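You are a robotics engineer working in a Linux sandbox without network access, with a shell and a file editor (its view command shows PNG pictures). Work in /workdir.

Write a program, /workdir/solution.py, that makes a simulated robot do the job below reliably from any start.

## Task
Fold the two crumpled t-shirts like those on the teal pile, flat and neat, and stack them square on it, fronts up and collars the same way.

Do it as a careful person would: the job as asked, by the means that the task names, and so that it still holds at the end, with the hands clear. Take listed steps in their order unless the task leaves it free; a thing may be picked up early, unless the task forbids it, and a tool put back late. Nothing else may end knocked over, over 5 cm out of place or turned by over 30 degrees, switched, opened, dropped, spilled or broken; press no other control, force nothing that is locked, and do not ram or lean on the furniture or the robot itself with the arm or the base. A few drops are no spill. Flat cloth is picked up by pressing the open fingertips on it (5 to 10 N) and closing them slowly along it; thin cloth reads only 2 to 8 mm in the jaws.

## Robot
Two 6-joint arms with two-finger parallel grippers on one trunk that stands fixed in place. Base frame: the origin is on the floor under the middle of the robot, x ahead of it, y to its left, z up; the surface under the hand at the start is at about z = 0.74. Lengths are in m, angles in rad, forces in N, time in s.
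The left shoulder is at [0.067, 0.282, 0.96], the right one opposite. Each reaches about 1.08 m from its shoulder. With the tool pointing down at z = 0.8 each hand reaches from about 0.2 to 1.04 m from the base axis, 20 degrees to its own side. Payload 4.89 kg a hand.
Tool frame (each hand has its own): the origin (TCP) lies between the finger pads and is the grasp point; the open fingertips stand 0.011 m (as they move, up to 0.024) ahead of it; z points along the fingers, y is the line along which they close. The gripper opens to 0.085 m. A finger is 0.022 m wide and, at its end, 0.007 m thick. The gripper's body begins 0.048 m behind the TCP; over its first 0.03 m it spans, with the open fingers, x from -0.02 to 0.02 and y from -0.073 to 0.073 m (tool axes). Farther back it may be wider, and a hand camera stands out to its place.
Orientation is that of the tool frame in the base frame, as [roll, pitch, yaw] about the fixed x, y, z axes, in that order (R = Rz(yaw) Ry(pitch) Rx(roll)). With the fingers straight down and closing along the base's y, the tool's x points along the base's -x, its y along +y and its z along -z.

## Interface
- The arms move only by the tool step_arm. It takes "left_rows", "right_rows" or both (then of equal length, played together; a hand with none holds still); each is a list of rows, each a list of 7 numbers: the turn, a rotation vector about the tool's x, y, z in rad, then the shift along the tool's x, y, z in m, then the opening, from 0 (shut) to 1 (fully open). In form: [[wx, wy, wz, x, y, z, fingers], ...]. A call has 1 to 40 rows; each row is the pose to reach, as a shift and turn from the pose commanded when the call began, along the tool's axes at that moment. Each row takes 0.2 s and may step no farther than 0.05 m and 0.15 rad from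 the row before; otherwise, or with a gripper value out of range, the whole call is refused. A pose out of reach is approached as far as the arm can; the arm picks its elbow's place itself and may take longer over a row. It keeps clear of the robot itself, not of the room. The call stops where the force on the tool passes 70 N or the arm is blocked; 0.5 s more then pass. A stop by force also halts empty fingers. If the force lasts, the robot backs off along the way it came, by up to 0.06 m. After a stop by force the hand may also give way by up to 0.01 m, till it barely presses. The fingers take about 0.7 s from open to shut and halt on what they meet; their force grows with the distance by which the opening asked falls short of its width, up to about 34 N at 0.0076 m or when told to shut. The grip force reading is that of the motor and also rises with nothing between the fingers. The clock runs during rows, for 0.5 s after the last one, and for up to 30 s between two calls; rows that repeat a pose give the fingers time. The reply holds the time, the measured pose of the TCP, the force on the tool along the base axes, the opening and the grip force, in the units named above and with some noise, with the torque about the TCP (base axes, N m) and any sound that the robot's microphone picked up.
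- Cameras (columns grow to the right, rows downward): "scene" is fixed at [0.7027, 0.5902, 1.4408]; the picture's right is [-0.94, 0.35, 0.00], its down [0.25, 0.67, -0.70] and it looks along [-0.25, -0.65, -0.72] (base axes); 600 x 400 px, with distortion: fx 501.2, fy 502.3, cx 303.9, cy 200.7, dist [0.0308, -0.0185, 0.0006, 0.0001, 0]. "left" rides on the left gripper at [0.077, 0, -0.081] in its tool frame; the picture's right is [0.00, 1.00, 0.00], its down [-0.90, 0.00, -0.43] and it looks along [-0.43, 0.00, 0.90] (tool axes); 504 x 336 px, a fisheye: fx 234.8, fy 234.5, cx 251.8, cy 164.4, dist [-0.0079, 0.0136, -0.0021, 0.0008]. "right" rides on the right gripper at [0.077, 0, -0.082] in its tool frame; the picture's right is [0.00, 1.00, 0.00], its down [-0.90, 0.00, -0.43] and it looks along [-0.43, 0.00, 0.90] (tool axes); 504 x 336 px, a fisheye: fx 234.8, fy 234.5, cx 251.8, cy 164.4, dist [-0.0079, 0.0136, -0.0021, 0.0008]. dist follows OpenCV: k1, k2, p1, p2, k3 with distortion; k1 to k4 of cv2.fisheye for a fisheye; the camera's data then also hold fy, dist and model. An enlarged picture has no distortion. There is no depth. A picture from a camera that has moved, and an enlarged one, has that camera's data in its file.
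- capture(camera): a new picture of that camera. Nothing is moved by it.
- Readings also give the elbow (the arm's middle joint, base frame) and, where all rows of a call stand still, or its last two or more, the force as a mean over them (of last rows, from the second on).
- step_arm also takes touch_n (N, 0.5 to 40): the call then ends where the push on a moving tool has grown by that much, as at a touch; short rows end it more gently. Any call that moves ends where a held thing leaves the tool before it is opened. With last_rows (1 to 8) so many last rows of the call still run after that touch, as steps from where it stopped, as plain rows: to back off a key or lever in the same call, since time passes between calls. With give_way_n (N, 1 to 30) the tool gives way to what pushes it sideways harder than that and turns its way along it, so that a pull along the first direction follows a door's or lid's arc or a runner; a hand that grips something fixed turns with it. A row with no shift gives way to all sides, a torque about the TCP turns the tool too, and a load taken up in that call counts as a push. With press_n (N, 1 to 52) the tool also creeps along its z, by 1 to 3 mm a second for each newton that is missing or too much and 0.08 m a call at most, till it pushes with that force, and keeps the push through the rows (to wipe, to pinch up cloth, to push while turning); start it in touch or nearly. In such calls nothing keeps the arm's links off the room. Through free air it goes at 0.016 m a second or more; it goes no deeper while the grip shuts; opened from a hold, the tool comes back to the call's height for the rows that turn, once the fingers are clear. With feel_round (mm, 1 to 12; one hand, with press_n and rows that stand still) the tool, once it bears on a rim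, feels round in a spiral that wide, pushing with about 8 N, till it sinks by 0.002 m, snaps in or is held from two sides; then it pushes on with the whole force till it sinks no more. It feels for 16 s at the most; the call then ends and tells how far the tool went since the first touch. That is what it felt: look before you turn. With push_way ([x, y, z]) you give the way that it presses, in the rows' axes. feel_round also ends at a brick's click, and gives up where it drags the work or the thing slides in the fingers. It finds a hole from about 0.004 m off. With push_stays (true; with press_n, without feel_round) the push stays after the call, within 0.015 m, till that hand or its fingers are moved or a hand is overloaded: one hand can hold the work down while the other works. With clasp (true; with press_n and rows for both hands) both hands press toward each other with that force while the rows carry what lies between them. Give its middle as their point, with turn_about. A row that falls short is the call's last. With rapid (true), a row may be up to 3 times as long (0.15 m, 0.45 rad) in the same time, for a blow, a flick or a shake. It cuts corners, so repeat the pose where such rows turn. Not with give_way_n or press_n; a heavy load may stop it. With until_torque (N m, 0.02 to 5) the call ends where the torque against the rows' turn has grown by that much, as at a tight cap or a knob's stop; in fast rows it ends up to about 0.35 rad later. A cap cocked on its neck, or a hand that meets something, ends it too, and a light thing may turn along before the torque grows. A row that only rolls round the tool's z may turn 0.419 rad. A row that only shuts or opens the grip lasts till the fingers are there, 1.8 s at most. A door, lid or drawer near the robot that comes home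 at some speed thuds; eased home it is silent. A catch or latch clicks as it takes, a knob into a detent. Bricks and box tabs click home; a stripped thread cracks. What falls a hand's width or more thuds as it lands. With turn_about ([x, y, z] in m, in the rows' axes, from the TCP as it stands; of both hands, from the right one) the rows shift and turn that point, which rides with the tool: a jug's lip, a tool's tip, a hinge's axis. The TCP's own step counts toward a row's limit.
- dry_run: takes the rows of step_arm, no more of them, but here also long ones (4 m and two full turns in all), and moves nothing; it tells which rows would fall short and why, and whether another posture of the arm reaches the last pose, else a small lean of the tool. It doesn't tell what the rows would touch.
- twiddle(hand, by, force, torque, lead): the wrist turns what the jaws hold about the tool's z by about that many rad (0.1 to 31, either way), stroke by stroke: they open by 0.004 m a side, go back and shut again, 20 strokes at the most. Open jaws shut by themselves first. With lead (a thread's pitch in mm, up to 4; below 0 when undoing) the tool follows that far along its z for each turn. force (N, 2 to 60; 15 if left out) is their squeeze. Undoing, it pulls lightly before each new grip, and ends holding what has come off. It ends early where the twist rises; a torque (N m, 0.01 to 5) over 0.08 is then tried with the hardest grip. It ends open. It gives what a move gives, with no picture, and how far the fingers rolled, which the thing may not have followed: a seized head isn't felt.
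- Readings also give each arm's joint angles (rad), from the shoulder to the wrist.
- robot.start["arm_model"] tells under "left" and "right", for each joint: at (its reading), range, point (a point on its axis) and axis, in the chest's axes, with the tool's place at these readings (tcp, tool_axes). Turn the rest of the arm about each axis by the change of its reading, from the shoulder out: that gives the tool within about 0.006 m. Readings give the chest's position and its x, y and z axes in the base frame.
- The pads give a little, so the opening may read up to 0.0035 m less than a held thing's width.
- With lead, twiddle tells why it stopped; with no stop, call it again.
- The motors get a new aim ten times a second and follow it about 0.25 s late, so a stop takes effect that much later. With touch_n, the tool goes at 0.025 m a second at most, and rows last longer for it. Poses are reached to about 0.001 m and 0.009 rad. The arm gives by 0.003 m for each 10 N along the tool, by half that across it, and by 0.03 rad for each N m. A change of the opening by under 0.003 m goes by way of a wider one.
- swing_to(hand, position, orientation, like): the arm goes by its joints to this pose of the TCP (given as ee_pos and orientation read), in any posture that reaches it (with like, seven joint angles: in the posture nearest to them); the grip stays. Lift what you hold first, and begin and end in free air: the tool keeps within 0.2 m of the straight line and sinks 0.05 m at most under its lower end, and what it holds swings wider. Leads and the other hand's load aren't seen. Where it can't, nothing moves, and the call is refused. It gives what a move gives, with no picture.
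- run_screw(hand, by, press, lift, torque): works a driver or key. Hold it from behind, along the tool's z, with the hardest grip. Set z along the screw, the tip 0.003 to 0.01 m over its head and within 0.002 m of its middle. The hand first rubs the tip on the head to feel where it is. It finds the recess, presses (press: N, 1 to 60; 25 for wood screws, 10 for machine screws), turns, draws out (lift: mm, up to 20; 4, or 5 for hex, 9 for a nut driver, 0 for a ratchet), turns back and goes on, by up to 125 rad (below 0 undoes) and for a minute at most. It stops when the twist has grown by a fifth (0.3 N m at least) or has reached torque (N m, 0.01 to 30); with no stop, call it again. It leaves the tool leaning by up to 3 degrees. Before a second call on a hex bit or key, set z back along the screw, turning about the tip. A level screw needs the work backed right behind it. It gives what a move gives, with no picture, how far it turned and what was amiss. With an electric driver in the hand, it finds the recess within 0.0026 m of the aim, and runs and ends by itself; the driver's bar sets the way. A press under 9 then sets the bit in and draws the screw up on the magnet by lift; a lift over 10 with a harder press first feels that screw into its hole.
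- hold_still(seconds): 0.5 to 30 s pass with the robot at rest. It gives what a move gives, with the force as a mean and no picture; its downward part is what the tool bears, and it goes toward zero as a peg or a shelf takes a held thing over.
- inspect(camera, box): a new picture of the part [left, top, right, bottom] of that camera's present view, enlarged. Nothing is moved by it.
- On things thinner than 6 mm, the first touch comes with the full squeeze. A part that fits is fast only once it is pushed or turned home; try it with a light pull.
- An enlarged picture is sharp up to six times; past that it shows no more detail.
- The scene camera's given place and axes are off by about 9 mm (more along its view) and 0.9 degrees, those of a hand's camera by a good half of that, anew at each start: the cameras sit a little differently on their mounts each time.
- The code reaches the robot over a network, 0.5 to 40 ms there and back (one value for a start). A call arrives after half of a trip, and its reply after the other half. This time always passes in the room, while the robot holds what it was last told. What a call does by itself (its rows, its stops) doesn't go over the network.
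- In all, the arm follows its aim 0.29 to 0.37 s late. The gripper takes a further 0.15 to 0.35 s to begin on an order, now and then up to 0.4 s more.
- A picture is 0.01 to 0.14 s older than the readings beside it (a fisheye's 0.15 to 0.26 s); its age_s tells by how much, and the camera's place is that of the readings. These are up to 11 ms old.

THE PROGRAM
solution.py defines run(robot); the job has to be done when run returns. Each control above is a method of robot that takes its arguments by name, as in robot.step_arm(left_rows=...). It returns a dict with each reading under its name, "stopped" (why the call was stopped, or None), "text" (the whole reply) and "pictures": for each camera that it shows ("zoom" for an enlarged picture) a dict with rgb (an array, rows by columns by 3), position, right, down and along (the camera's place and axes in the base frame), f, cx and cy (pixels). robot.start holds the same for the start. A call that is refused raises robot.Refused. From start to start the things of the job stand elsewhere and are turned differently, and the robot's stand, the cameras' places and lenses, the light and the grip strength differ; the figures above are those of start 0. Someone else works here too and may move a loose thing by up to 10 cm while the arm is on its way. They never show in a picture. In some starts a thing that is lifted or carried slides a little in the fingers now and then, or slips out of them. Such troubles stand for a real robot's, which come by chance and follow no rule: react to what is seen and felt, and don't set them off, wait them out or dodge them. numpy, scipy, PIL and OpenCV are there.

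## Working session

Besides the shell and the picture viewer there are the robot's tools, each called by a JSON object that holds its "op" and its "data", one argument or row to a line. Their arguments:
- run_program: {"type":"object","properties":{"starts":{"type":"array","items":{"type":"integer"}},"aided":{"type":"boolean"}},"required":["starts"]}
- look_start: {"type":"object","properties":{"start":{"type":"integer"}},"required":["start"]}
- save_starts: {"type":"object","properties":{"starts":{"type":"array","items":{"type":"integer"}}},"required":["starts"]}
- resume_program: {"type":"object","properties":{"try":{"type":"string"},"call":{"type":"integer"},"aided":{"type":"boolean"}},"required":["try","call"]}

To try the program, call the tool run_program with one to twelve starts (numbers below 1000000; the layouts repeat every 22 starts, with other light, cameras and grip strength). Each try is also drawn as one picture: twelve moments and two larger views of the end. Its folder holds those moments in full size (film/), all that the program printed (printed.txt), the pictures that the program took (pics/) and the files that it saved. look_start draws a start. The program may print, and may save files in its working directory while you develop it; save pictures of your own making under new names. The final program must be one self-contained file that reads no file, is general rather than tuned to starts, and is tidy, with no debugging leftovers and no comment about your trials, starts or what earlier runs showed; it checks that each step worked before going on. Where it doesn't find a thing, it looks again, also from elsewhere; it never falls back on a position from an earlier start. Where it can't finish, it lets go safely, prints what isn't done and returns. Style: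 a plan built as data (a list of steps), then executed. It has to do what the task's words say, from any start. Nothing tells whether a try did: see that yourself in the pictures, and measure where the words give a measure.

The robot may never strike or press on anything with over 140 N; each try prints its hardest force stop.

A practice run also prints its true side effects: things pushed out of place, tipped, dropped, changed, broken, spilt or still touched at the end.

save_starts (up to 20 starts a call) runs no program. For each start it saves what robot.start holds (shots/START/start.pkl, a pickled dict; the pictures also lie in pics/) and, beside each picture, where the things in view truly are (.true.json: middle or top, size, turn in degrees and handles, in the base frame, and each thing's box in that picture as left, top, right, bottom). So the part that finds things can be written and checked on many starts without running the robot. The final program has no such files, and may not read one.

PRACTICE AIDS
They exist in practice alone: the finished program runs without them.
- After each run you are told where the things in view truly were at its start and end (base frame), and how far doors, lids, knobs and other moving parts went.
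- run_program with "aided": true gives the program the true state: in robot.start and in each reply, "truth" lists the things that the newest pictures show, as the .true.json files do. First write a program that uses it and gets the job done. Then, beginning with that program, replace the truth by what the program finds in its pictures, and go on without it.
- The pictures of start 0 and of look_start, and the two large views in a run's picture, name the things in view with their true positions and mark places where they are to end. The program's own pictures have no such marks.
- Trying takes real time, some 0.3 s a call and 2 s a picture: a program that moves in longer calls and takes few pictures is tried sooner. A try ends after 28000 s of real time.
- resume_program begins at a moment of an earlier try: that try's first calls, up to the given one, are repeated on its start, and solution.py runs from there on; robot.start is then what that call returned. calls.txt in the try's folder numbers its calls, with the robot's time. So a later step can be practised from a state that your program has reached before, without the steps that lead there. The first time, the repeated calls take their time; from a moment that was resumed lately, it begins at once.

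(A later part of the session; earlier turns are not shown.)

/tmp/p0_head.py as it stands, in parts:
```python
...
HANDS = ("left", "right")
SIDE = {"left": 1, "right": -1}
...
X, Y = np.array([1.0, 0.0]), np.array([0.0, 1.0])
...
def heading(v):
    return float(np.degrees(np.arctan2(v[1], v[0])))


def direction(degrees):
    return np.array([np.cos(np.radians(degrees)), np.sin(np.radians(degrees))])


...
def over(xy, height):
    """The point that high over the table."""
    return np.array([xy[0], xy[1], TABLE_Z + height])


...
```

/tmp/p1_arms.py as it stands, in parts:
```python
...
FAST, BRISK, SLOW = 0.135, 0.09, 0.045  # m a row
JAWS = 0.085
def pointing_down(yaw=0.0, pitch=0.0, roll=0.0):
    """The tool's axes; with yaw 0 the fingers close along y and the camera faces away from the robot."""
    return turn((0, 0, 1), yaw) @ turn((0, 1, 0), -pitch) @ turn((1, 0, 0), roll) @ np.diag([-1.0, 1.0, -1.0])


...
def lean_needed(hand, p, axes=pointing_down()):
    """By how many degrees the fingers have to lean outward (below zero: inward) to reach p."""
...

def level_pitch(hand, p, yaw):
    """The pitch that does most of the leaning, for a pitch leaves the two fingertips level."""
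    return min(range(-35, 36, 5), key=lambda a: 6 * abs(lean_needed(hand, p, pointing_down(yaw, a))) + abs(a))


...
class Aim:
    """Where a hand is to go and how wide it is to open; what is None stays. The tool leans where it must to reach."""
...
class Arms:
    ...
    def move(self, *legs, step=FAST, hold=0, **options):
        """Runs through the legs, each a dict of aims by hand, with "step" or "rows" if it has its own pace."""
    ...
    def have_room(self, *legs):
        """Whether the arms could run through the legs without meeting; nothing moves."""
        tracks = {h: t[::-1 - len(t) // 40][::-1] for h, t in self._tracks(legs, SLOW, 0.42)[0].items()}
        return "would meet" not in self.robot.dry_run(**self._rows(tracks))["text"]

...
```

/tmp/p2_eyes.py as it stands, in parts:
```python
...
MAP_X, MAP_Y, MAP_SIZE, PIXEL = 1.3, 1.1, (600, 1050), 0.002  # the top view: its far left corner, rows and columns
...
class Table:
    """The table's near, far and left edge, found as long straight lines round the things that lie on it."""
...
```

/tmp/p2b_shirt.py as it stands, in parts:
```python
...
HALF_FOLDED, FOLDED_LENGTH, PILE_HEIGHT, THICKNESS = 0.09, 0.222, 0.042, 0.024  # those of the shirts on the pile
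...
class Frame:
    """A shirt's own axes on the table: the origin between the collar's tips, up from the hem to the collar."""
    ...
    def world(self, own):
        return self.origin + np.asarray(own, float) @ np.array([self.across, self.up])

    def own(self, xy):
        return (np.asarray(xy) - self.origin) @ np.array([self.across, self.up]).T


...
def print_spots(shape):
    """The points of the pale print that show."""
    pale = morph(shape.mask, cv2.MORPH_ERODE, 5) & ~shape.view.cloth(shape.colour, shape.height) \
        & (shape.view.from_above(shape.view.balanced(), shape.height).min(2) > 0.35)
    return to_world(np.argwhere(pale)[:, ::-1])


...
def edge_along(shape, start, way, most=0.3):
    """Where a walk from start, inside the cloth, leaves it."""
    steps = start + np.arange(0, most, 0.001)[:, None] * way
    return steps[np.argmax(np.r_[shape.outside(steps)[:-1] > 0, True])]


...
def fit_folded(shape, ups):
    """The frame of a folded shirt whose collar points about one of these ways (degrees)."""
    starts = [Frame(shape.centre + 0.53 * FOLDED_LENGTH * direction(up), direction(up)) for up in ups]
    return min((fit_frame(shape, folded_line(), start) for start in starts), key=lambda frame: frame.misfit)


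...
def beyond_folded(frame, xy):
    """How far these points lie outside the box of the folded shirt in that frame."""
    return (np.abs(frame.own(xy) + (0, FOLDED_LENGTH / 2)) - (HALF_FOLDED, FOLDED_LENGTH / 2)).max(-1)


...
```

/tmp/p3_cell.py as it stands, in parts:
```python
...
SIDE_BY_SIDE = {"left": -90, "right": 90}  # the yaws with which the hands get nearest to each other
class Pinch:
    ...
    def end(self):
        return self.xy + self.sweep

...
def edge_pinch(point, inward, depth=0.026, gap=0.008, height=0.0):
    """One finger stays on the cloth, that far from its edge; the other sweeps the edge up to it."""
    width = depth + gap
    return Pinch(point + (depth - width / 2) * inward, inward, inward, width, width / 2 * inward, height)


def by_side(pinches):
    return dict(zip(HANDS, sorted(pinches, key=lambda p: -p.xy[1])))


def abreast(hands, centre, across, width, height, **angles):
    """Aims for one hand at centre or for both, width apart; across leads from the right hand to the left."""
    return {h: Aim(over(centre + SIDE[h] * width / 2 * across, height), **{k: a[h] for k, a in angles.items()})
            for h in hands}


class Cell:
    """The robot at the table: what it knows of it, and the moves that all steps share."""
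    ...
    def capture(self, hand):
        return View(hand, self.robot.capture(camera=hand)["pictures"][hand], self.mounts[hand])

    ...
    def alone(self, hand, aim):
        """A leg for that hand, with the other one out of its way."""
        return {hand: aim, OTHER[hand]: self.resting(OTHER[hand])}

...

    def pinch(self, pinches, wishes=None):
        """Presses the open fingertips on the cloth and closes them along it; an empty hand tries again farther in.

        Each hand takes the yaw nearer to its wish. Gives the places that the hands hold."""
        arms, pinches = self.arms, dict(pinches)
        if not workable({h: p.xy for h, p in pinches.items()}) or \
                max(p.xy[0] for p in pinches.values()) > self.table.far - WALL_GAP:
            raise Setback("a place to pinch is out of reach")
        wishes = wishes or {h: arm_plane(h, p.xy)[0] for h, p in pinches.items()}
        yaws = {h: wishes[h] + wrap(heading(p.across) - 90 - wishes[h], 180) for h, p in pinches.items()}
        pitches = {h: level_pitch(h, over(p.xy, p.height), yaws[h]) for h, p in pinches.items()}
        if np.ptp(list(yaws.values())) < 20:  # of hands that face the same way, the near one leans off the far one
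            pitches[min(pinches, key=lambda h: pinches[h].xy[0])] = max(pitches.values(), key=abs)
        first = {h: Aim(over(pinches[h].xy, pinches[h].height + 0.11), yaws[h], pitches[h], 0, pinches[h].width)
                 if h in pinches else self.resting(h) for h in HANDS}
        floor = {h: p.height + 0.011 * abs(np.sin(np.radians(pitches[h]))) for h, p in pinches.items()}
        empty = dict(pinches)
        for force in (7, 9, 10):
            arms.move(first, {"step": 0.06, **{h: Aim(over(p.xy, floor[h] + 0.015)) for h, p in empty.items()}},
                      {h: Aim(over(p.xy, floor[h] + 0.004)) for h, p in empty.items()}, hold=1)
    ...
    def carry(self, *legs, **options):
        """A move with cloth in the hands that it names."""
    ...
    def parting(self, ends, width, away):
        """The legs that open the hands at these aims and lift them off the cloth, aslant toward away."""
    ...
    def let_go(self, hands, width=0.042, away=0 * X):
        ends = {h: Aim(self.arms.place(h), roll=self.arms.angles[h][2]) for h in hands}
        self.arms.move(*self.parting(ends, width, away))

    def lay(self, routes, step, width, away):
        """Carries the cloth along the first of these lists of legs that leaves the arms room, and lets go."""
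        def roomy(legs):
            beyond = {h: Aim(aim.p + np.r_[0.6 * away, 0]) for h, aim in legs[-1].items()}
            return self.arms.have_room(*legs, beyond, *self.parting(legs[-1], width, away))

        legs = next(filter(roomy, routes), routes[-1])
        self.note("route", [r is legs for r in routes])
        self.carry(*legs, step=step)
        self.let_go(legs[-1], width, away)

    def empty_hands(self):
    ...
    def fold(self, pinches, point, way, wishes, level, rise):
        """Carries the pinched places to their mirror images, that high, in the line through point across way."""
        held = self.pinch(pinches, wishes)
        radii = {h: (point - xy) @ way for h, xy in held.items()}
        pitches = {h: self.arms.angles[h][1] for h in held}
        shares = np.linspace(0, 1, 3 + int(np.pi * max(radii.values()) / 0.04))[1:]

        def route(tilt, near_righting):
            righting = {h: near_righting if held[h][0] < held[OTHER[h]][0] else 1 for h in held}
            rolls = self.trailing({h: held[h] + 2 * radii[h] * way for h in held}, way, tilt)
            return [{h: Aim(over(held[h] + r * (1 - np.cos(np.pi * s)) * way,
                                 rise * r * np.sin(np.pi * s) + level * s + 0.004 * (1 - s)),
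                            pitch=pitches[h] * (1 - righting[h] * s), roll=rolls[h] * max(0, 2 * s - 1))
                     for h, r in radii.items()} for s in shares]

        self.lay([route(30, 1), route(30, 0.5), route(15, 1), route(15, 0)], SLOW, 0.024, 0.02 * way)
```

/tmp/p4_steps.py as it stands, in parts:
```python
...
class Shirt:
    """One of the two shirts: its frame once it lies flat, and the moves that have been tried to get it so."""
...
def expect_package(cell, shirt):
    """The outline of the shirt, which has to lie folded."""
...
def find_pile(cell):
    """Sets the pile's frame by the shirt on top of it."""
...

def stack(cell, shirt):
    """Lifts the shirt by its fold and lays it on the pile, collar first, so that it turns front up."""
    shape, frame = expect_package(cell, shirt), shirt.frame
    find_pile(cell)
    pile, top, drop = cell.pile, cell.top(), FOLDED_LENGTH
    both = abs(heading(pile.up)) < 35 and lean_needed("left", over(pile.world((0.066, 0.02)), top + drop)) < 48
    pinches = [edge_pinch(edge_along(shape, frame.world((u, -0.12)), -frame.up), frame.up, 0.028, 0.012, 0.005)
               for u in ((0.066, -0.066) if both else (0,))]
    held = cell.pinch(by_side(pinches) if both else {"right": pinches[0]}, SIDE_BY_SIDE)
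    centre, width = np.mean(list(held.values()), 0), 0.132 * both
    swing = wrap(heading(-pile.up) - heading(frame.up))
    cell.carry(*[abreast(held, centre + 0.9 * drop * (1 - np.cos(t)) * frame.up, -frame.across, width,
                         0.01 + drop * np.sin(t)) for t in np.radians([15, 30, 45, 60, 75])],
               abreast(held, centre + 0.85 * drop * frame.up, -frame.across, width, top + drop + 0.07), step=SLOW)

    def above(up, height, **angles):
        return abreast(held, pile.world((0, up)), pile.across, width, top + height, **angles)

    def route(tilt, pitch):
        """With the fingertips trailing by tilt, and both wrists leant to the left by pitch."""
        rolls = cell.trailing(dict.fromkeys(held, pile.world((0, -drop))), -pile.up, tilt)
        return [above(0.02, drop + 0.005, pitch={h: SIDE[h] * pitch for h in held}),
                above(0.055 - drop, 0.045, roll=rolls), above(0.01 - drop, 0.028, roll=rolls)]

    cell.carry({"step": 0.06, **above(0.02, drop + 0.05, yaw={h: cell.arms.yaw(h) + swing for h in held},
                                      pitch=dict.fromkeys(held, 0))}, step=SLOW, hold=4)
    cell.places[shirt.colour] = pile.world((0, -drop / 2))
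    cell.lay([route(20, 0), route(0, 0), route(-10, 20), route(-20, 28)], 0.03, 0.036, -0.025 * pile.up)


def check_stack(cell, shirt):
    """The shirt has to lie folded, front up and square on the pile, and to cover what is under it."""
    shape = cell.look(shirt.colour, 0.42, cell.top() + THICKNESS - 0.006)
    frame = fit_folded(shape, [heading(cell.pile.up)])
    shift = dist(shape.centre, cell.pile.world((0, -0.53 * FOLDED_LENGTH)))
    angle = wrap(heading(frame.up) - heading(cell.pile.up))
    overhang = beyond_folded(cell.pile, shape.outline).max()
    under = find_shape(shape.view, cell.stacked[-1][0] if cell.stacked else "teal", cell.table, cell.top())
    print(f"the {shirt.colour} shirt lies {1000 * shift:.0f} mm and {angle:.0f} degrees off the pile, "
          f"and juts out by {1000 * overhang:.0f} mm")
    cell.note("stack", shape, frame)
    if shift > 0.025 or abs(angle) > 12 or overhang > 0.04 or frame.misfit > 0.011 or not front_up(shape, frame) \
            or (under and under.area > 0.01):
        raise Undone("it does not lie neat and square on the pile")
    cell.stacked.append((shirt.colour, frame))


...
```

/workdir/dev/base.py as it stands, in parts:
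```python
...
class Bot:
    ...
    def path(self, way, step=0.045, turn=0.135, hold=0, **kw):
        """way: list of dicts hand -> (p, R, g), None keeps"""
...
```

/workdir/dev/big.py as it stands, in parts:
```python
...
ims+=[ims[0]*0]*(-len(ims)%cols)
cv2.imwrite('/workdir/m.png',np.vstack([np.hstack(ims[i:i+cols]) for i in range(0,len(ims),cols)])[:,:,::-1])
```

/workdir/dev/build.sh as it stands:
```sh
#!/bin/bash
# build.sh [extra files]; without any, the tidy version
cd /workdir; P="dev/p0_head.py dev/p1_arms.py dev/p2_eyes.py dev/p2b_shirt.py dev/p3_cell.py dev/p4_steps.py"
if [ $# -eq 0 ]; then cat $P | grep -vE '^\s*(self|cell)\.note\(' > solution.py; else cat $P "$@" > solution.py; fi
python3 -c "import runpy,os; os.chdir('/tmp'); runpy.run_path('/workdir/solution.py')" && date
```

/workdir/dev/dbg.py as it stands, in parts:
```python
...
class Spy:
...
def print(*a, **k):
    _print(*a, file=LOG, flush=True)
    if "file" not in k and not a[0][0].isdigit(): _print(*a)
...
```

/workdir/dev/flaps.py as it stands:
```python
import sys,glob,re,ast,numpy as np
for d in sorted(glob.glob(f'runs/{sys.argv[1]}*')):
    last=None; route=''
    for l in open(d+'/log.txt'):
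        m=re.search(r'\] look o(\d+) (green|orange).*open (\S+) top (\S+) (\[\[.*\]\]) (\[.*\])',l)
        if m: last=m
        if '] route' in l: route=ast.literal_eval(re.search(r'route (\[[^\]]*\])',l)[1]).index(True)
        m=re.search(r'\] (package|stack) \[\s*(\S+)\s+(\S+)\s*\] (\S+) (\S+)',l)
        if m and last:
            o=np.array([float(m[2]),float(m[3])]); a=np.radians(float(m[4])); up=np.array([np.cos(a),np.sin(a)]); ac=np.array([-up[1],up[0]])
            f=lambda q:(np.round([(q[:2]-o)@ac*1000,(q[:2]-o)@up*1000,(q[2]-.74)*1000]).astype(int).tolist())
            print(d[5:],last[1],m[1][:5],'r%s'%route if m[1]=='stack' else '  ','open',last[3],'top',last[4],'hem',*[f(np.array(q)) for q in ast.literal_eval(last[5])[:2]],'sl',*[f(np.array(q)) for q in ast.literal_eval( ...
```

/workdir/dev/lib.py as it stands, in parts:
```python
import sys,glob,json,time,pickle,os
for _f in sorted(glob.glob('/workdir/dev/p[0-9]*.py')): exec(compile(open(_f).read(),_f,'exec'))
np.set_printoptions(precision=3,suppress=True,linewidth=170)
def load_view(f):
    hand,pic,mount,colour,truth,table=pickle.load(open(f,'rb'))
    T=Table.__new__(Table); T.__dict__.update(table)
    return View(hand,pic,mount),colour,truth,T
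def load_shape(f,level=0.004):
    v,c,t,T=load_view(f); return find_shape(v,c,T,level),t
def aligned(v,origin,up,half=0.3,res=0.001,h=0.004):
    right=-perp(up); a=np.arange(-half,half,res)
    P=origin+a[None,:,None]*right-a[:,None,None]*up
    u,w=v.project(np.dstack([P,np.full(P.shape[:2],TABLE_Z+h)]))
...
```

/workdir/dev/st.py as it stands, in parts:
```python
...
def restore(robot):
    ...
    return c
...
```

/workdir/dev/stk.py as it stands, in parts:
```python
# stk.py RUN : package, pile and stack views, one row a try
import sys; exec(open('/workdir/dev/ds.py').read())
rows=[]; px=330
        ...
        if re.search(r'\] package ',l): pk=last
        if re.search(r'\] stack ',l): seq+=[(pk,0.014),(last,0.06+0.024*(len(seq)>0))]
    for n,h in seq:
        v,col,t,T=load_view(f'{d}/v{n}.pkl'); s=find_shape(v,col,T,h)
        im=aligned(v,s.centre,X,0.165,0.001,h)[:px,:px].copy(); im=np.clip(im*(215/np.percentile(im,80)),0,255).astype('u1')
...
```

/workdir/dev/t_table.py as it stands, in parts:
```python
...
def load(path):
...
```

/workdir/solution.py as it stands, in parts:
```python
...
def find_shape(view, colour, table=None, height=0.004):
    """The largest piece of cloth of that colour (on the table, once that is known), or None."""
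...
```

```bash
cd /workdir; python3 - <<'E'
import re
def sub(f,a,b):
    s=open(f).read(); assert s.count(a)==1,(f,a,s.count(a)); open(f,'w').write(s.replace(a,b))
sub('dev/p1_arms.py','''def level_pitch(hand, p, yaw):
    """The pitch that does most of the leaning, for a pitch leaves the two fingertips level."""
    return min(range(-35, 36, 5), key=lambda a: 6 * abs(lean_needed(hand, p, pointing_down(yaw, a))) + abs(a))
''','''def level_pitch(hand, p, yaw, roll=0):
    """The pitch that does most of the leaning, for a pitch leaves the two fingertips level."""
    return min(range(-35, 36, 5), key=lambda a: 6 * abs(lean_needed(hand, p, pointing_down(yaw, a, roll))) + abs(a))
''')
sub('dev/p3_cell.py','''    def pinch(self, pinches, wishes=None):''','''    def pinch(self, pinches, wishes=None, pitches=None):''')
sub('dev/p3_cell.py','''        pitches = {h: level_pitch(h, over(p.xy, p.height), yaws[h]) for h, p in pinches.items()}
''','''        pitches = pitches or {h: level_pitch(h, over(p.xy, p.height), yaws[h]) for h, p in pinches.items()}
''')
s=open('dev/p4_steps.py').read()
i=s.index('def stack(cell'); j=s.index('def check_stack')
s=s[:i]+'''def slide_pile(cell, goal):
    """Pushes the pile sideways to that frame, with the open fingertips at the foot of its side."""
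    side = np.sign(cell.pile.own(goal.origin)[0])

    def beside(frame, gap, height=-0.003):
        xy = frame.world((-side * (HALF_FOLDED + gap), -0.53 * FOLDED_LENGTH))
        return Aim(over(xy, height), heading(frame.up) + 90, 20 * side, 0, JAWS)

    cell.arms.move(cell.alone("right", beside(cell.pile, 0.05, 0.16)), {"step": SLOW, "right": beside(cell.pile, 0.05)})
    cell.arms.move({"right": beside(cell.pile, 0.01)}, {"right": beside(goal, 0.01)}, step=SLOW, touch_n=20)
    cell.note("slid")
    cell.arms.move({"right": beside(goal, 0.05, 0.002)}, step=SLOW)
    cell.arms.move({"right": beside(goal, 0.05, 0.16)})
    cell.pile, cell.places[cell.stacked[-1][0] if cell.stacked else "teal"] = goal, goal.world((0, -0.12))


def stack(cell, shirt):
    """Lifts the shirt by its fold and lays it on the pile, collar first, so that it turns front up."""
    shape, frame = expect_package(cell, shirt), shirt.frame
    find_pile(cell)
    pile, top, drop, width = cell.pile, cell.top(), FOLDED_LENGTH, 2 * V["u"]
    yaws = {h: SIDE_BY_SIDE[h] + heading(pile.up) for h in HANDS}

    def above(up, height, **angles):
        return abreast(HANDS, pile.world((0, up + V["shift"])), pile.across, width, top + height, **angles)

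    def route(tilt, pitch):
        """With the fingertips trailing by tilt in the end, and both wrists leant to the left by pitch at least."""
        first, last = ({h: SIDE[h] * degrees for h in HANDS} for degrees in (V["first"], tilt))
        far = above(0.02, drop + 0.005)["left"].p
        pitches = {"left": max(pitch, level_pitch("left", far, yaws["left"], first["left"])), "right": -pitch}
        return [{"step": 0.06, **above(0.02, drop + 0.05, yaw=yaws, pitch=pitches, roll=first)},
                {"rows": 4, "left": Aim()}, above(0.02, drop + 0.005), above(0.055 - drop, 0.045, roll=last),
                above(0.01 - drop, 0.028, roll=last)]

    away = -0.025 * pile.up
    legs = cell.roomy([route(*option) for option in V["routes"]], 0.036, away)
    pinches = [edge_pinch(edge_along(shape, frame.world((k * width / 2, -0.12)), -frame.up), frame.up, 0.028, 0.012,
                          0.005) for k in (1, -1)]
    held = cell.pinch(by_side(pinches), SIDE_BY_SIDE, {h: legs[0][h].angles[1] for h in HANDS})
    centre = np.mean(list(held.values()), 0)
    cell.carry(*[abreast(HANDS, centre + 0.9 * drop * (1 - np.cos(t)) * frame.up, -frame.across, width,
                         0.01 + drop * np.sin(t)) for t in np.radians([15, 30, 45, 60, 75])],
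               abreast(HANDS, centre + 0.85 * drop * frame.up, -frame.across, width, top + drop + 0.07), step=SLOW)
    cell.note("scene", "lifted")
    cell.carry(*legs[:2], step=SLOW)
    cell.note("scene", "over pile")
    cell.places[shirt.colour] = pile.world((0, -drop / 2))
    cell.carry(*legs[2:], step=V["pace"])
    cell.let_go(HANDS, 0.036, away)


V = dict(u=0.066, shift=0.02, first=20, pace=0.03, routes=[(20, 0), (0, 0), (-10, 20), (-20, 28)])


'''+s[j:]
open('dev/p4_steps.py','w').write(s)
sub('dev/p3_cell.py','''    def lay(self, routes, step, width, away):
        """Carries the cloth along the first of these lists of legs that leaves the arms room, and lets go."""
        def roomy(legs):
            beyond = {h: Aim(aim.p + np.r_[0.6 * away, 0]) for h, aim in legs[-1].items()}
            return self.arms.have_room(*legs, beyond, *self.parting(legs[-1], width, away))

        legs = next(filter(roomy, routes), routes[-1])
        self.note("route", [r is legs for r in routes])
        self.carry(*legs, step=step)
        self.let_go(legs[-1], width, away)
''','''    def roomy(self, routes, width, away):
        """The first of these lists of legs that leaves the arms room, also to let go at its end."""
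        for legs in routes:
            beyond = {h: Aim(aim.p + np.r_[0.6 * away, 0]) for h, aim in legs[-1].items()}
            if self.arms.have_room(*legs, beyond, *self.parting(legs[-1], width, away)):
                break
        self.note("route", [r is legs for r in routes])
        return legs
''')
sub('dev/p3_cell.py','''        self.lay([route(30, 1), route(30, 0.5), route(15, 1), route(15, 0)], SLOW, 0.024, 0.02 * way)
''','''        self.carry(*self.roomy([route(30, 1), route(30, 0.5), route(15, 1), route(15, 0)], 0.024, 0.02 * way), step=SLOW)
        self.let_go(HANDS, 0.024, 0.02 * way)
''')
E
python3 - <<'E'
exec(open('/workdir/dev/p0_head.py').read()); exec(open('/workdir/dev/p1_arms.py').read())
print('left roll +20 z axis',pointing_down(-90,0,20)[:,2],'right roll -20',pointing_down(90,0,-20)[:,2], 'trailing left', -20*float(-X@direction(0)), -20*float(-X@direction(180)))
for xy in [(0.68,-0.34),(0.68,-0.24),(0.63,-0.24),(0.58,-0.39),(0.53,-0.49),(0.48,-0.49),(0.48,-0.44),(0.38,-0.54),(0.38,-0.44),(0.53,-0.39),(0.48,-0.34),(0.58,-0.24)]:
    p=over((xy[0]+0.152,xy[1]+0.066),0.27)
    print(xy,[(r,(a:=level_pitch('left',p,-90,r)),round(lean_needed('left',p,pointing_down(-90,a,r)))) for r in (0,20,30,40)])
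E
grep -n 'def restore' -A8 dev/*.py | head -30; sed -n 70,90p runs/020_start27/calls.txt | cut -c1-120;  sed -n 80,92p runs/020_start36/calls.txt | cut -c1-120
```

```text
left roll +20 z axis [ 3.42020143e-01  5.37322815e-13 -9.39692621e-01] right roll -20 [ 3.42020143e-01 -5.37322815e-13 -9.39692621e-01] trailing left 20.0 -20.0
(0.68, -0.34) [(0, 35, 22), (20, 35, 4), (30, 35, 0), (40, 25, 0)]
(0.68, -0.24) [(0, 35, 6), (20, 20, 0), (30, 5, 0), (40, 0, 0)]
(0.63, -0.24) [(0, 30, 0), (20, 5, 0), (30, 0, 0), (40, 0, 0)]
(0.58, -0.39) [(0, 35, 8), (20, 30, 0), (30, 20, 0), (40, 15, 0)]
(0.53, -0.49) [(0, 35, 20), (20, 35, 6), (30, 35, 2), (40, 35, 0)]
(0.48, -0.49) [(0, 35, 9), (20, 35, 0), (30, 30, 0), (40, 25, 0)]
(0.48, -0.44) [(0, 35, 0), (20, 20, 0), (30, 15, 0), (40, 10, 0)]
(0.38, -0.54) [(0, 35, 4), (20, 30, 0), (30, 30, 0), (40, 25, 0)]
(0.38, -0.44) [(0, 20, 0), (20, 10, 0), (30, 0, 1), (40, 0, 0)]
(0.53, -0.39) [(0, 35, 0), (20, 20, 0), (30, 10, 0), (40, 5, 0)]
(0.48, -0.34) [(0, 15, 0), (20, 0, 0), (30, 0, 0), (40, 0, 0)]
(0.58, -0.24) [(0, 20, 0), (20, 0, 0), (30, 0, 0), (40, 0, 0)]
dev/st.py:2:def restore(robot):
dev/st.py-3-    c = Cell(Spy(robot)); A = lambda d: {k: np.array(v) for k, v in d.items()}
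dev/st.py-4-    c.mounts, c.places, c.middle = A(STATE["mounts"]), A(STATE["places"]), np.array(STATE["middle"])
dev/st.py-5-    c.table = Table.__new__(Table); c.table.__dict__.update(STATE["table"]); c.arms.yaw = dict(STATE["yaw"]); c.arms.roll = dict(STATE["roll"])
dev/st.py-6-    return c
dev/st.py-7-def peek(c, colour, level=0.004):
dev/st.py-8-    hand = min(HANDS, key=lambda h: dist(c.arms.place(h)[:2], c.places[colour]))
dev/st.py-9-    s = find_shape(c.capture(hand), colour, c.table, level); c.note("look", s); return s
--
dev/state.py:5:print('''def restore(robot):
dev/state.py-6-    c = Cell(Spy(robot)); A = lambda d: {k: np.array(v) for k, v in d.items()}
dev/state.py-7-    c.mounts, c.places, c.middle = A(STATE["mounts"]), A(STATE["places"]), np.array(STATE["middle"])
dev/state.py-8-    c.table = Table.__new__(Table); c.table.__dict__.update(STATE["table"]); c.arms.yaw = dict(STATE["yaw"]); c.arms.roll = dict(STATE["roll"])
dev/state.py-9-    return c
dev/state.py-10-def peek(c, colour, level=0.004):
dev/state.py-11-    hand = min(HANDS, key=lambda h: dist(c.arms.place(h)[:2], c.places[colour]))
dev/state.py-12-    s = find_shape(c.capture(hand), colour, c.table, level); c.note("look", s); return s''')
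70 139.9 s step_arm
71 139.9 s capture
72 142.3 s step_arm
73 143.6 s step_arm
74 149.9 s step_arm
75 150.9 s step_arm
76 152.7 s step_arm
77 152.7 s capture
78 154.6 s step_arm
79 154.7 s capture
80 157.1 s step_arm
81 159.7 s step_arm
82 162.9 s step_arm
83 166.4 s step_arm
84 166.4 s dry_run
85 166.5 s dry_run
86 166.5 s dry_run
87 166.5 s dry_run
88 170.2 s step_arm
89 173.1 s step_arm
90 176.4 s step_arm
80 164.7 s step_arm
81 166.1 s step_arm
82 172.3 s step_arm
83 173.4 s step_arm
84 175.6 s step_arm
85 175.6 s capture
86 177.7 s step_arm
87 177.8 s capture
88 180.3 s step_arm
89 183.1 s step_arm
90 186.4 s step_arm
91 189.9 s step_arm
92 189.9 s dry_run
```

```bash
cd /workdir; cat > dev/mk.py <<'E'
# mk.py : embeds the states of resume points, keyed by time
import pickle, numpy as np
def lit(o):
    if isinstance(o,dict): return {k:lit(v) for k,v in o.items()}
    if isinstance(o,(list,tuple)): return [lit(v) for v in o]
    return np.round(o,6).tolist()
P={152.7:('runs/020_start27/c10.pkl','green',(0.373,0.003),-179.8),175.6:('runs/020_start36/c11.pkl','green',(0.594,0.013),174.3)}
print('STATES =',{t:(lit(pickle.load(open(f,'rb'))),c,o,h) for t,(f,c,o,h) in P.items()})
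print('''def restore(robot):
    S, colour, o, h = STATES[min(STATES, key=lambda t: abs(t - robot.start["time"]))]
    c = Cell(Spy(robot)); A = lambda d: {k: np.array(v) for k, v in d.items()}
    c.mounts, c.places, c.middle = A(S["mounts"]), A(S["places"]), np.array(S["middle"])
    c.table = Table.__new__(Table); c.table.__dict__.update(S["table"]); c.arms.angles = A(S["angles"]); c.pile = Frame(*S["pile"])
    shirt = Shirt(); shirt.colour, shirt.frame = colour, Frame(o, direction(h))
    return c, shirt
''')
E
python3 dev/mk.py > dev/st2.py; cat > dev/g2.py <<'E'
def run(robot):
    import os
    print("cwd " + os.getcwd() + " " + str(os.path.exists("/workdir/dev")))
    c, shirt = restore(robot); V.update(first=30)
    far = c.pile.origin[0] > 0.7
    if far:
        find_pile(c); home = c.pile
        slide_pile(c, Frame(home.world((0.28, 0)), home.up))
    stack(c, shirt)
    try: check_stack(c, shirt)
    except Undone as e: print("undone")
    if far:
        slide_pile(c, home); find_pile(c); c.note("scene"); print(str(robot.capture(camera="scene").get("truth"))[-420:])
E
dev/build.sh dev/dbg.py dev/st2.py dev/g2.py
```

```text
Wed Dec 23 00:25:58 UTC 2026
```

{"op": "resume_program", "data": {
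  "try": "020_start27",
  "call": 77,
  "aided": true
}}

```text
start 27: the program ran to its end; ended at 176 s after 18 calls; force stops 0; side effects: none; picture: runs/022_start27/film.png
truly, at the start (base frame, m): orange t-shirt middle [0.583, 0.074, 0.774], its own corners (two of the hem, then the upper outer ends) [[0.499, 0.078, 0.742], [0.572, 0.08, 0.741], [0.607, -0.033, 0.741], [0.537, 0.149, 0.741]], the middle of its top edge [0.657, 0.04, 0.745], 18% lying open; green t-shirt middle [0.495, -0.251, 0.778], its own corners (two of the hem, then the upper outer ends) [[0.477, -0.294, 0.741], [0.472, -0.241, 0.742], [0.528, -0.171, 0.749], [0.532, -0.314, 0.741]], the middle of its top edge [0.488, -0.22, 0.813], 17% lying open; folded class t-shirt middle [0.38, -0.54, 0.771], turned -89.0 degrees; folded class t-shirt middle [0.39, -0.535, 0.75], turned -91.0 degrees
truly, at the end (base frame, m): orange t-shirt middle [0.481, 0.529, 0.77], its own corners (two of the hem, then the upper outer ends) [[0.438, 0.536, 0.748], [0.492, 0.543, 0.754], [0.546, 0.447, 0.741], [0.383, 0.549, 0.741]], the middle of its top edge [0.471, 0.523, 0.742], 20% lying open; green t-shirt middle [0.368, -0.539, 0.796], its own corners (two of the hem, then the upper outer ends) [[0.454, -0.478, 0.8], [0.467, -0.59, 0.787], [0.397, -0.499, 0.804], [0.4, -0.585, 0.794]], the middle of its top edge [0.477, -0.527, 0.783], 27% lying open; folded class t-shirt middle [0.38, -0.54, 0.771], turned -89.0 degrees; folded class t-shirt middle [0.39, -0.535, 0.75], turned -91.0 degrees
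cwd /workdir/runs/022_start27 True
the green shirt lies 1 mm and 3 degrees off the pile, and juts out by 8 mm
```

{"op": "resume_program", "data": {
  "try": "020_start36",
  "call": 85,
  "aided": true
}}

```text
start 36: the program ran to its end; ended at 241 s after 30 calls; force stops 0; side effects: none; picture: runs/023_start36/film.png
truly, at the start (base frame, m): orange t-shirt middle [0.794, 0.022, 0.774], its own corners (two of the hem, then the upper outer ends) [[0.709, 0.022, 0.742], [0.782, 0.027, 0.741], [0.823, -0.083, 0.741], [0.744, 0.095, 0.741]], the middle of its top edge [0.869, -0.008, 0.745], 19% lying open; green t-shirt middle [0.879, -0.288, 0.778], its own corners (two of the hem, then the upper outer ends) [[0.858, -0.329, 0.741], [0.856, -0.276, 0.742], [0.917, -0.21, 0.749], [0.911, -0.354, 0.741]], the middle of its top edge [0.873, -0.257, 0.813], 17% lying open
truly, at the end (base frame, m): orange t-shirt middle [0.779, 0.531, 0.77], its own corners (two of the hem, then the upper outer ends) [[0.745, 0.523, 0.745], [0.791, 0.538, 0.763], [0.823, 0.445, 0.741], [0.694, 0.536, 0.741]], the middle of its top edge [0.783, 0.512, 0.742], 18% lying open; green t-shirt middle [0.671, -0.544, 0.795], its own corners (two of the hem, then the upper outer ends) [[0.766, -0.485, 0.796], [0.774, -0.622, 0.789], [0.696, -0.601, 0.791], [0.708, -0.485, 0.796]], the middle of its top edge [0.776, -0.532, 0.783], 27% lying open; folded class t-shirt middle [0.678, -0.536, 0.771], turned -91.0 degrees; folded class t-shirt middle [0.687, -0.537, 0.75], turned -92.0 degrees
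cwd /workdir/runs/023_start36 True
the green shirt lies 5 mm and 2 degrees off the pile, and juts out by 11 mm
```

```bash
cd /workdir; cat > dev/ab.py <<'E'
# ab.py RUN... : scene shots and the last views, one row a run
import sys; exec(open('/workdir/dev/ds.py').read())
rows=[]
for r in sys.argv[1:]:
    d=glob.glob(f'/workdir/runs/{r}*')[0]; L=open(d+'/log.txt').read().split('\n')
    ims=[]
    for f in sorted(glob.glob(d+'/k*.png'))[-4:]:
        ims.append(cv2.resize(cv2.imread(f)[:300,50:550,::-1],(550,330)))
    ims=(ims+[np.zeros((330,550,3),'u1')]*4)[:4]
    for l in L:
        m=re.search(r'\] look o(\d+)',l)
        if m: last=m[1]
        if re.search(r'\] stack ',l): n=last
    v,col,t,T=load_view(f'{d}/v{n}.pkl'); s=find_shape(v,col,T,0.06)
    im=aligned(v,s.centre,X,0.165,0.001,0.06)[:330,:330].copy(); im=np.clip(im*(215/np.percentile(im,80)),0,255).astype('u1')
    cv2.putText(im,r,(2,14),0,0.5,(0,0,0),1); rows.append(np.hstack(ims+[im]))
cv2.imwrite('/workdir/m.png',np.vstack(rows)[:,:,::-1])
E
python3 dev/ab.py 022 023; python3 dev/flaps.py 022; python3 dev/flaps.py 023; cut -c1-230 runs/022*/log.txt runs/023*/log.txt; ls -l --time-style=full-iso runs/022*/solution.py runs/022*/log.txt runs/023*/solution.py runs/023*/log.txt
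```

```text
022_start27 01 packa    open 0.27 top 0.78 hem [-41, 11, 8] [31, 9, 2] sl [-34, -109, 13] [52, -104, 17] neck [-1, -13, 2] 0.0015
022_start27 03 stack r2 open 0.27 top 0.823 hem [53, -34, 60] [-59, -28, 47] sl [36, -92, 64] [-50, -95, 54] neck [3, -14, 43] 0.0043
023_start36 02 packa    open 0.26 top 0.779 hem [-22, -1, 1] [36, 11, 2] sl [47, -104, 16] [-59, -81, 10] neck [-8, -15, 2] 0.0029
023_start36 04 stack r0 open 0.27 top 0.815 hem [56, -24, 56] [-82, -19, 51] sl [-58, -96, 52] [58, -81, 56] neck [8, -15, 43] 0.0057
cwd /workdir/runs/022_start27 True
[c2 154s/728] look o01 green [0.475 0.002] area 0.0367 len 0.270 True open 0.27 top 0.78 [[0.362, 0.043, 0.748], [0.364, -0.029, 0.742], [0.482, 0.037, 0.753], [0.477, -0.049, 0.757]] [0.386, 0.003, 0.742]
[c2 154s/728] package [0.373 0.002] -179.6 0.0015 low [-0.207, -0.207, -0.204] sides [[0.09, 0.089, 0.091], [-0.087, -0.091, -0.092]] top [0.003, 0.006, -0.002, 0.004, 0.005]
[c4 156s/732] look o02 teal [ 0.377 -0.539] area 0.0359 len 0.251 True  None None
[c4 156s/732] pile [ 0.492 -0.537] 1.2 0.0028  |l [0.454, 0.421, 0.359] F[0.3, -0.1, 0.2] o0.0853 |r [0.442, -0.537, 0.301] F[-0.6, 0.2, 0.1] o0.0852
[c5 0s/0] dry left hand would fall short: row 24, 25, 26, 27, 28, 29, 30, 31, 32 (row 24: the arm would meet the other arm; short by 0.03 m and 0.017 rad; another posture of the arm reaches the last pose)
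right han
[c6 0s/0] dry left hand would fall short: row 27, 28, 29, 30, 31 (row 27: the arm would meet the other arm; short by 0.011 m and 0.0 rad; another posture of the arm reaches the last pose)
right hand would fall shor
[c7 156s/735] route [False, False, True, False]  |l [0.454, 0.421, 0.359] F[0.3, -0.1, 0.2] o0.0853 |r [0.442, -0.537, 0.301] F[-0.6, 0.2, 0.1] o0.0852
[c8 159s/744] over {'left': (array([0.571, 0.069]), array([-90.,  25.,   0.])), 'right': (array([ 0.569, -0.063]), array([ 90., -20.,   0.]))}  |l [0.567, 0.067, 0.015] F[0.0, 0.8, 0.2] o0.0405 |r [0.569, -0.063, 0.013] F[-0.5, 0.
[c9 161s/770] pinched  |l [0.552, 0.067, 0.011] F[1.5, 0.2, 7.2] o0.0075 |r [0.55, -0.064, 0.012] F[1.4, 0.2, 6.9] o0.0065
[c10 164s/800] carried  |l [0.359, 0.068, 0.332] F[0.1, 0.1, 0.5] o0.0072 |r [0.36, -0.064, 0.331] F[0.5, 0.0, -1.2] o0.0062
[c10 164s/800] scene lifted  |l [0.359, 0.068, 0.332] F[0.1, 0.1, 0.5] o0.0072 |r [0.36, -0.064, 0.331] F[0.5, 0.0, -1.2] o0.0062
[c12 168s/832] carried  |l [0.532, -0.469, 0.314] F[-0.1, 0.1, -0.2] o0.0068 |r [0.534, -0.603, 0.312] F[0.5, -0.4, -0.1] o0.0053
[c12 168s/832] scene over pile  |l [0.532, -0.469, 0.314] F[-0.1, 0.1, -0.2] o0.0068 |r [0.534, -0.603, 0.312] F[0.5, -0.4, -0.1] o0.0053
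[c14 171s/865] carried  |l [0.299, -0.475, 0.071] F[0.2, 0.1, 0.5] o0.0068 |r [0.304, -0.608, 0.071] F[1.4, 0.2, -0.3] o0.005
[c17 176s/887] look o03 green [ 0.375 -0.538] area 0.0380 len 0.263 True open 0.27 top 0.823 [[0.454, -0.478, 0.8], [0.467, -0.59, 0.787], [0.397, -0.499, 0.804], [0.4, -0.585, 0.794]] [0.477, -0.527, 0.783]
the green shirt lies 1 mm and 3 degrees off the pile, and juts out by 8 mm
[c17 176s/887] stack [ 0.491 -0.529] 3.8 0.0043 low [-0.218, -0.222, -0.22] sides [[0.094, 0.093, 0.09], [-0.099, -0.094, -0.089]] top [-0.013, -0.002, -0.018, -0.009, -0.018]
[c17 176s/887] scene stack  |l [0.45, 0.421, 0.359] F[0.2, -0.1, 0.6] o0.0355 |r [0.436, -0.54, 0.302] F[0.6, 0.6, -0.2] o0.0851
cwd /workdir/runs/023_start36 True
[c2 178s/923] look o01 teal [ 0.675 -0.538] area 0.0358 len 0.251 True  None None
[c2 178s/923] pile [ 0.791 -0.536] 0.9 0.0029  |l [0.448, 0.422, 0.365] F[0.5, 0.5, -0.8] o0.0848 |r [0.737, -0.501, 0.297] F[-0.2, -0.7, -1.1] o0.0852
[c4 194s/944] slid  |l [0.45, 0.417, 0.356] F[0.2, -0.8, -0.1] o0.0848 |r [0.667, -0.361, -0.0] F[-0.1, -2.3, 2.2] o0.0852
[c8 198s/951] look o02 green [0.694 0.003] area 0.0362 len 0.261 True open 0.26 top 0.779 [[0.597, 0.036, 0.741], [0.58, -0.021, 0.742], [0.693, -0.043, 0.756], [0.68, 0.065, 0.75]] [0.61, 0.02, 0.742]
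[c8 198s/951] package [0.594 0.014] 174.4 0.0029 low [-0.205, -0.209, -0.205] sides [[0.089, 0.088, 0.085], [-0.09, -0.088, -0.083]] top [-0.003, 0.002, -0.001, 0.009, 0.006]
[c10 201s/955] look o03 teal [ 0.663 -0.265] area 0.0350 len 0.248 True  None None
[c10 201s/956] pile [ 0.779 -0.259] 3.2 0.0037  |l [0.447, 0.423, 0.357] F[0.4, 0.6, -0.7] o0.0848 |r [0.723, -0.26, 0.305] F[-0.4, 0.0, -0.1] o0.0852
[c11 201s/957] route [True, False, False, False]  |l [0.447, 0.423, 0.357] F[0.4, 0.6, -0.7] o0.0848 |r [0.723, -0.26, 0.305] F[-0.4, 0.0, -0.1] o0.0852
[c12 204s/965] over {'left': (array([0.795, 0.06 ]), array([-96.,   5.,   0.])), 'right': (array([ 0.784, -0.071]), array([84.,  0.,  0.]))}  |l [0.797, 0.06, 0.012] F[-0.6, -0.2, 1.1] o0.0399 |r [0.781, -0.068, 0.008] F[-0.2, -0.
[c13 206s/992] pinched  |l [0.777, 0.062, 0.009] F[1.7, -1.0, 7.0] o0.0071 |r [0.765, -0.068, 0.008] F[1.5, 1.8, 5.8] o0.0077
[c14 210s/1027] carried  |l [0.588, 0.082, 0.331] F[-1.0, -1.2, -0.6] o0.007 |r [0.576, -0.049, 0.332] F[-0.1, 0.9, -0.2] o0.007
[c14 210s/1027] scene lifted  |l [0.588, 0.082, 0.331] F[-1.0, -1.2, -0.6] o0.007 |r [0.576, -0.049, 0.332] F[-0.1, 0.9, -0.2] o0.007
[c16 213s/1049] carried  |l [0.815, -0.193, 0.315] F[0.4, -1.2, -0.9] o0.007 |r [0.822, -0.323, 0.313] F[0.0, 0.6, -0.2] o0.0066
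[c16 213s/1049] scene over pile  |l [0.815, -0.193, 0.315] F[0.4, -1.2, -0.9] o0.007 |r [0.822, -0.323, 0.313] F[0.0, 0.6, -0.2] o0.0066
[c18 216s/1076] carried  |l [0.583, -0.201, 0.066] F[0.1, -1.3, -0.3] o0.007 |r [0.592, -0.334, 0.069] F[0.0, 0.6, 0.7] o0.0066
[c21 220s/1096] look o04 green [ 0.665 -0.263] area 0.0374 len 0.259 True open 0.27 top 0.815 [[0.751, -0.197, 0.796], [0.768, -0.334, 0.791], [0.689, -0.317, 0.792], [0.694, -0.2, 0.796]] [0.764, -0.244, 0.783]
the green shirt lies 5 mm and 2 degrees off the pile, and juts out by 11 mm
[c21 220s/1097] stack [ 0.78  -0.251] 4.8 0.0057 low [-0.22, -0.221, -0.22] sides [[0.095, 0.091, 0.085], [-0.104, -0.095, -0.085]] top [-0.013, -0.008, -0.02, -0.014, -0.016]
[c21 220s/1097] scene stack  |l [0.448, 0.418, 0.359] F[0.8, -0.7, 1.1] o0.0362 |r [0.724, -0.263, 0.297] F[0.0, 0.1, -0.2] o0.0848
[c24 237s/1202] slid  |l [0.454, 0.422, 0.364] F[0.3, -0.2, 0.3] o0.0362 |r [0.671, -0.439, -0.006] F[-0.4, -0.5, -0.3] o0.0852
[c28 241s/1211] look o05 green [ 0.675 -0.545] area 0.0375 len 0.260 True open 0.27 top 0.815 [[0.766, -0.485, 0.796], [0.774, -0.622, 0.789], [0.696, -0.601, 0.791], [0.708, -0.485, 0.796]] [0.776, -0.532, 0.783]
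[c28 241s/1211] pile [ 0.783 -0.826] -2.8 0.0  |l [0.45, 0.42, 0.36] F[-0.7, 0.4, -0.3] o0.0362 |r [0.725, -0.537, 0.298] F[0.6, 0.3, -0.7] o0.0849
[c28 241s/1211] scene  |l [0.45, 0.42, 0.36] F[-0.7, 0.4, -0.3] o0.0362 |r [0.725, -0.537, 0.298] F[0.6, 0.3, -0.7] o0.0849
622, 0.789], [0.696, -0.601, 0.791], [0.708, -0.485, 0.796]], 'lies_open': 0.27, 'neck': [0.776, -0.532, 0.783]}, {'name': 'folded class t-shirt', 'centre': [0.678, -0.536, 0.771], 'size': [0.189, 0.229, 0.021], 'yaw': -91.0, 'til
-rw-r--r-- 1 agent agent  2836 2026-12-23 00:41:41.927790373 +0000 runs/022_start27/log.txt
-rw-r--r-- 1 agent agent 71465 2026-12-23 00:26:52.932845413 +0000 runs/022_start27/solution.py
-rw-r--r-- 1 agent agent  3816 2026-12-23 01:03:29.419731655 +0000 runs/023_start36/log.txt
-rw-r--r-- 1 agent agent 71465 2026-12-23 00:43:15.418708664 +0000 runs/023_start36/solution.py
```

View /workdir/m.png

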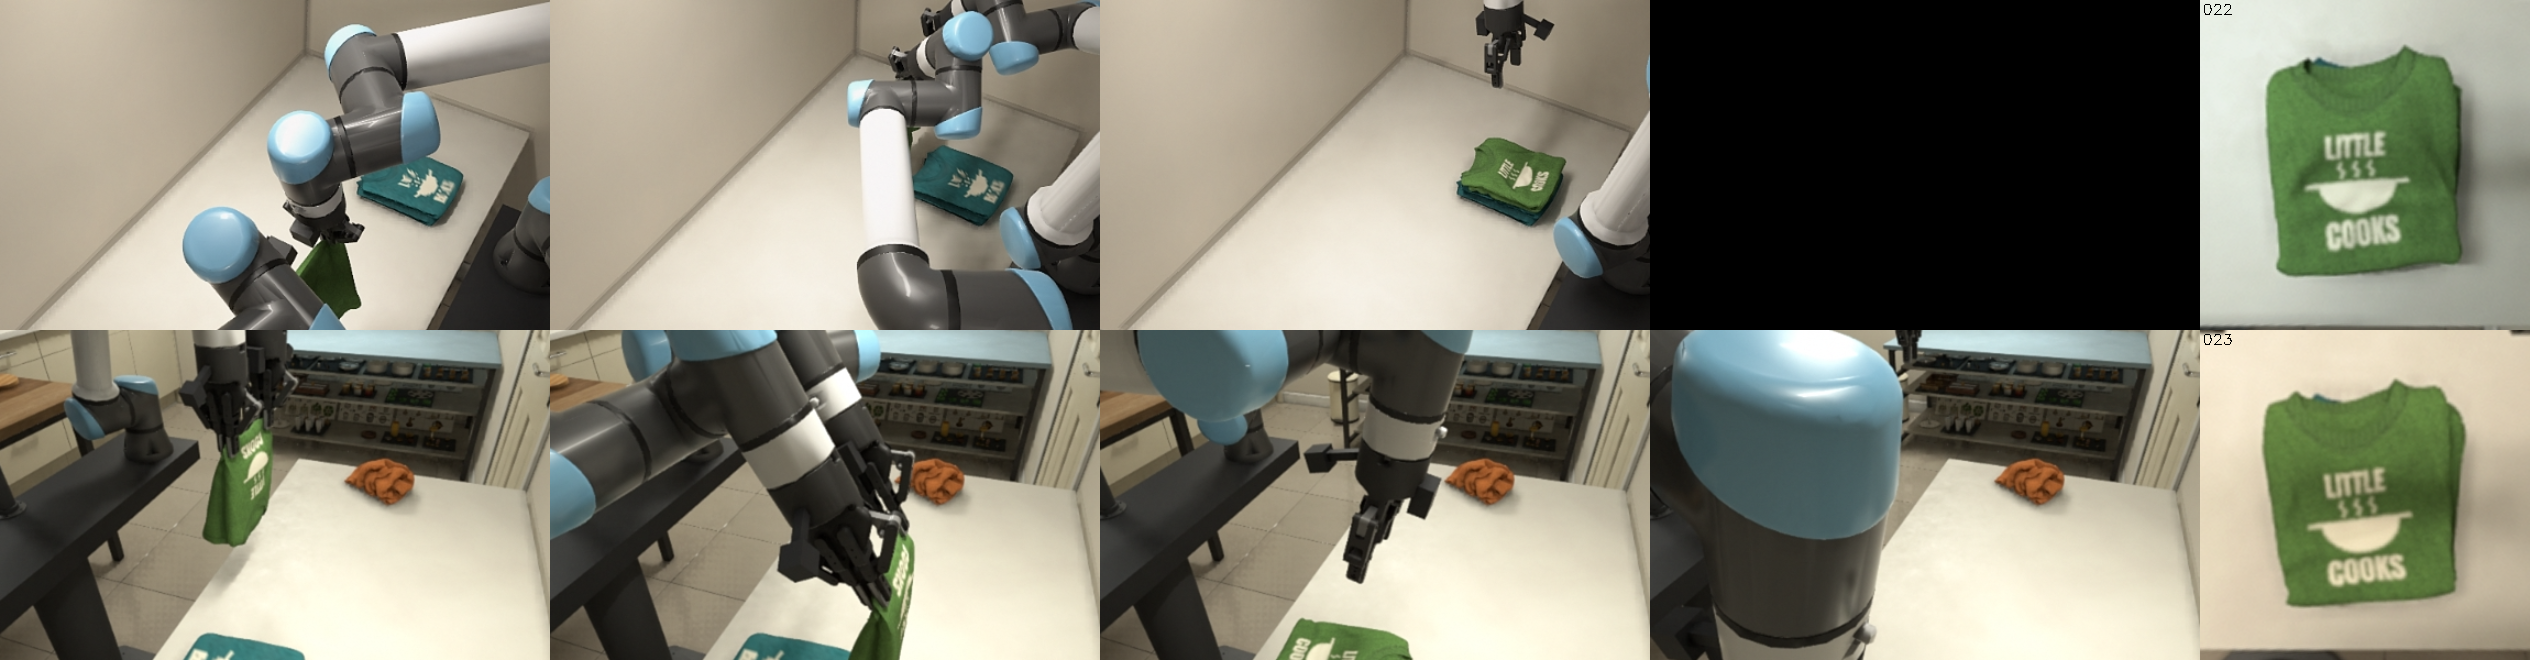

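```bash
cd /workdir; cat > dev/chk.py <<'E'
import sys; exec(open('/workdir/dev/ds.py').read())
for r in sys.argv[1:]:
  for d in sorted(glob.glob(f'/workdir/runs/{r}*')):
    k=0
    for l in open(d+'/log.txt'):
        m=re.search(r'\] look o(\d+)',l)
        if m: last=m[1]
        if 'juts out' in l: txt=l.strip()[4:]
        if re.search(r'\] stack ',l):
            v,col,t,T=load_view(f'{d}/v{last}.pkl'); s=find_shape(v,col,T,0.06+0.024*k); k=1
            f=fit_folded(s,[0]); sp=f.own(print_spots(s)); o=f.own(s.outline)
            sp=sp[(np.abs(sp[:,0])<0.08)&(sp[:,1]<-0.06)]
            print(d[14:],last,'print %.4f'%(len(sp)*PIXEL**2),(sp.mean(0)*1000).round() if len(sp) else None,'ptp',(np.ptp(o,axis=0)*1000).round(),'out',round(1000*beyond_folded(f,s.outline).max()),'area %.4f mis %.4f'%(s.area,f.misfit),txt)
E
cat dev/ds.py | head -20; python3 dev/chk.py 017 018 020 022 023
```

```text
exec(open('/workdir/dev/lib.py').read())
import re
# dataset: (file, tag of the move before, shape, truth)
def dataset(pattern='0*'):
    out=[]
    for d in sorted(glob.glob(f'/workdir/runs/{pattern}')):
        if not os.path.exists(d+'/log.txt'): continue
        tag=''; tags={}
        for l in open(d+'/log.txt'):
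            m=re.search(r'\] (move|variant) (\w+)',l)
            if m: tag=m[2]
            m=re.search(r'\] look o(\d+)',l)
            if m: tags[m[1]]=tag; tag=''
        for f in sorted(glob.glob(d+'/v*.pkl')):
            out.append((f,tags.get(f[-6:-4],'')))
    return out
def tile(f,s,t,half=0.3,px=200,marks=True):
    k=half/px*2
    u,v=np.meshgrid(np.arange(px),np.arange(px))
    xy=np.dstack([s.centre[0]+(px/2-v)*k,s.centre[1]+(px/2-u)*k,np.full(u.shape,TABLE_Z+0.006)])
020_start23 12 print 0.0067 [   9. -149.] ptp [212. 219.] out 18 area 0.0412 mis 0.0083 green shirt lies 16 mm and -3 degrees off the pile, and juts out by 23 mm
020_start23 25 print 0.0060 [   4. -138.] ptp [188. 212.] out 6 area 0.0353 mis 0.0057 orange shirt lies 18 mm and 0 degrees off the pile, and juts out by 17 mm
020_start25 13 print 0.0062 [   7. -146.] ptp [224. 228.] out 26 area 0.0421 mis 0.0097 green shirt lies 12 mm and 3 degrees off the pile, and juts out by 25 mm
020_start25 28 print 0.0053 [ -11. -140.] ptp [217. 217.] out 28 area 0.0382 mis 0.0091 orange shirt lies 23 mm and -7 degrees off the pile, and juts out by 32 mm
020_start27 12 print 0.0061 [   9. -145.] ptp [205. 212.] out 20 area 0.0382 mis 0.0077 green shirt lies 24 mm and -1 degrees off the pile, and juts out by 28 mm
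020_start27 23 print 0.0053 [  -6. -144.] ptp [228. 208.] out 27 area 0.0389 mis 0.0110 orange shirt lies 21 mm and -3 degrees off the pile, and juts out by 38 mm
020_start35 12 print 0.0068 [  -2. -150.] ptp [193. 222.] out 6 area 0.0383 mis 0.0031 green shirt lies 9 mm and 2 degrees off the pile, and juts out by 12 mm
020_start35 25 print 0.0060 [   6. -150.] ptp [192. 210.] out 8 area 0.0376 mis 0.0052 orange shirt lies 16 mm and -0 degrees off the pile, and juts out by 15 mm
020_start36 13 print 0.0013 [ -25. -190.] ptp [188. 234.] out 12 area 0.0359 mis 0.0098 green shirt lies 10 mm and 1 degrees off the pile, and juts out by 16 mm
020_start36 29 print 0.0030 [  10. -181.] ptp [186. 220.] out 4 area 0.0352 mis 0.0072 orange shirt lies 6 mm and 6 degrees off the pile, and juts out by 11 mm
020_start40 17 print 0.0018 [  -6. -117.] ptp [202. 222.] out 12 area 0.0344 mis 0.0084 green shirt lies 7 mm and 2 degrees off the pile, and juts out by 19 mm
020_start40 28 print 0.0063 [  -4. -156.] ptp [220. 219.] out 32 area 0.0406 mis 0.0101 orange shirt lies 7 mm and -5 degrees off the pile, and juts out by 26 mm
022_start27 03 print 0.0067 [   8. -144.] ptp [192. 220.] out 9 area 0.0380 mis 0.0043 green shirt lies 1 mm and 3 degrees off the pile, and juts out by 8 mm
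023_start36 04 print 0.0066 [   5. -151.] ptp [199. 216.] out 15 area 0.0374 mis 0.0057 green shirt lies 5 mm and 2 degrees off the pile, and juts out by 11 mm
```

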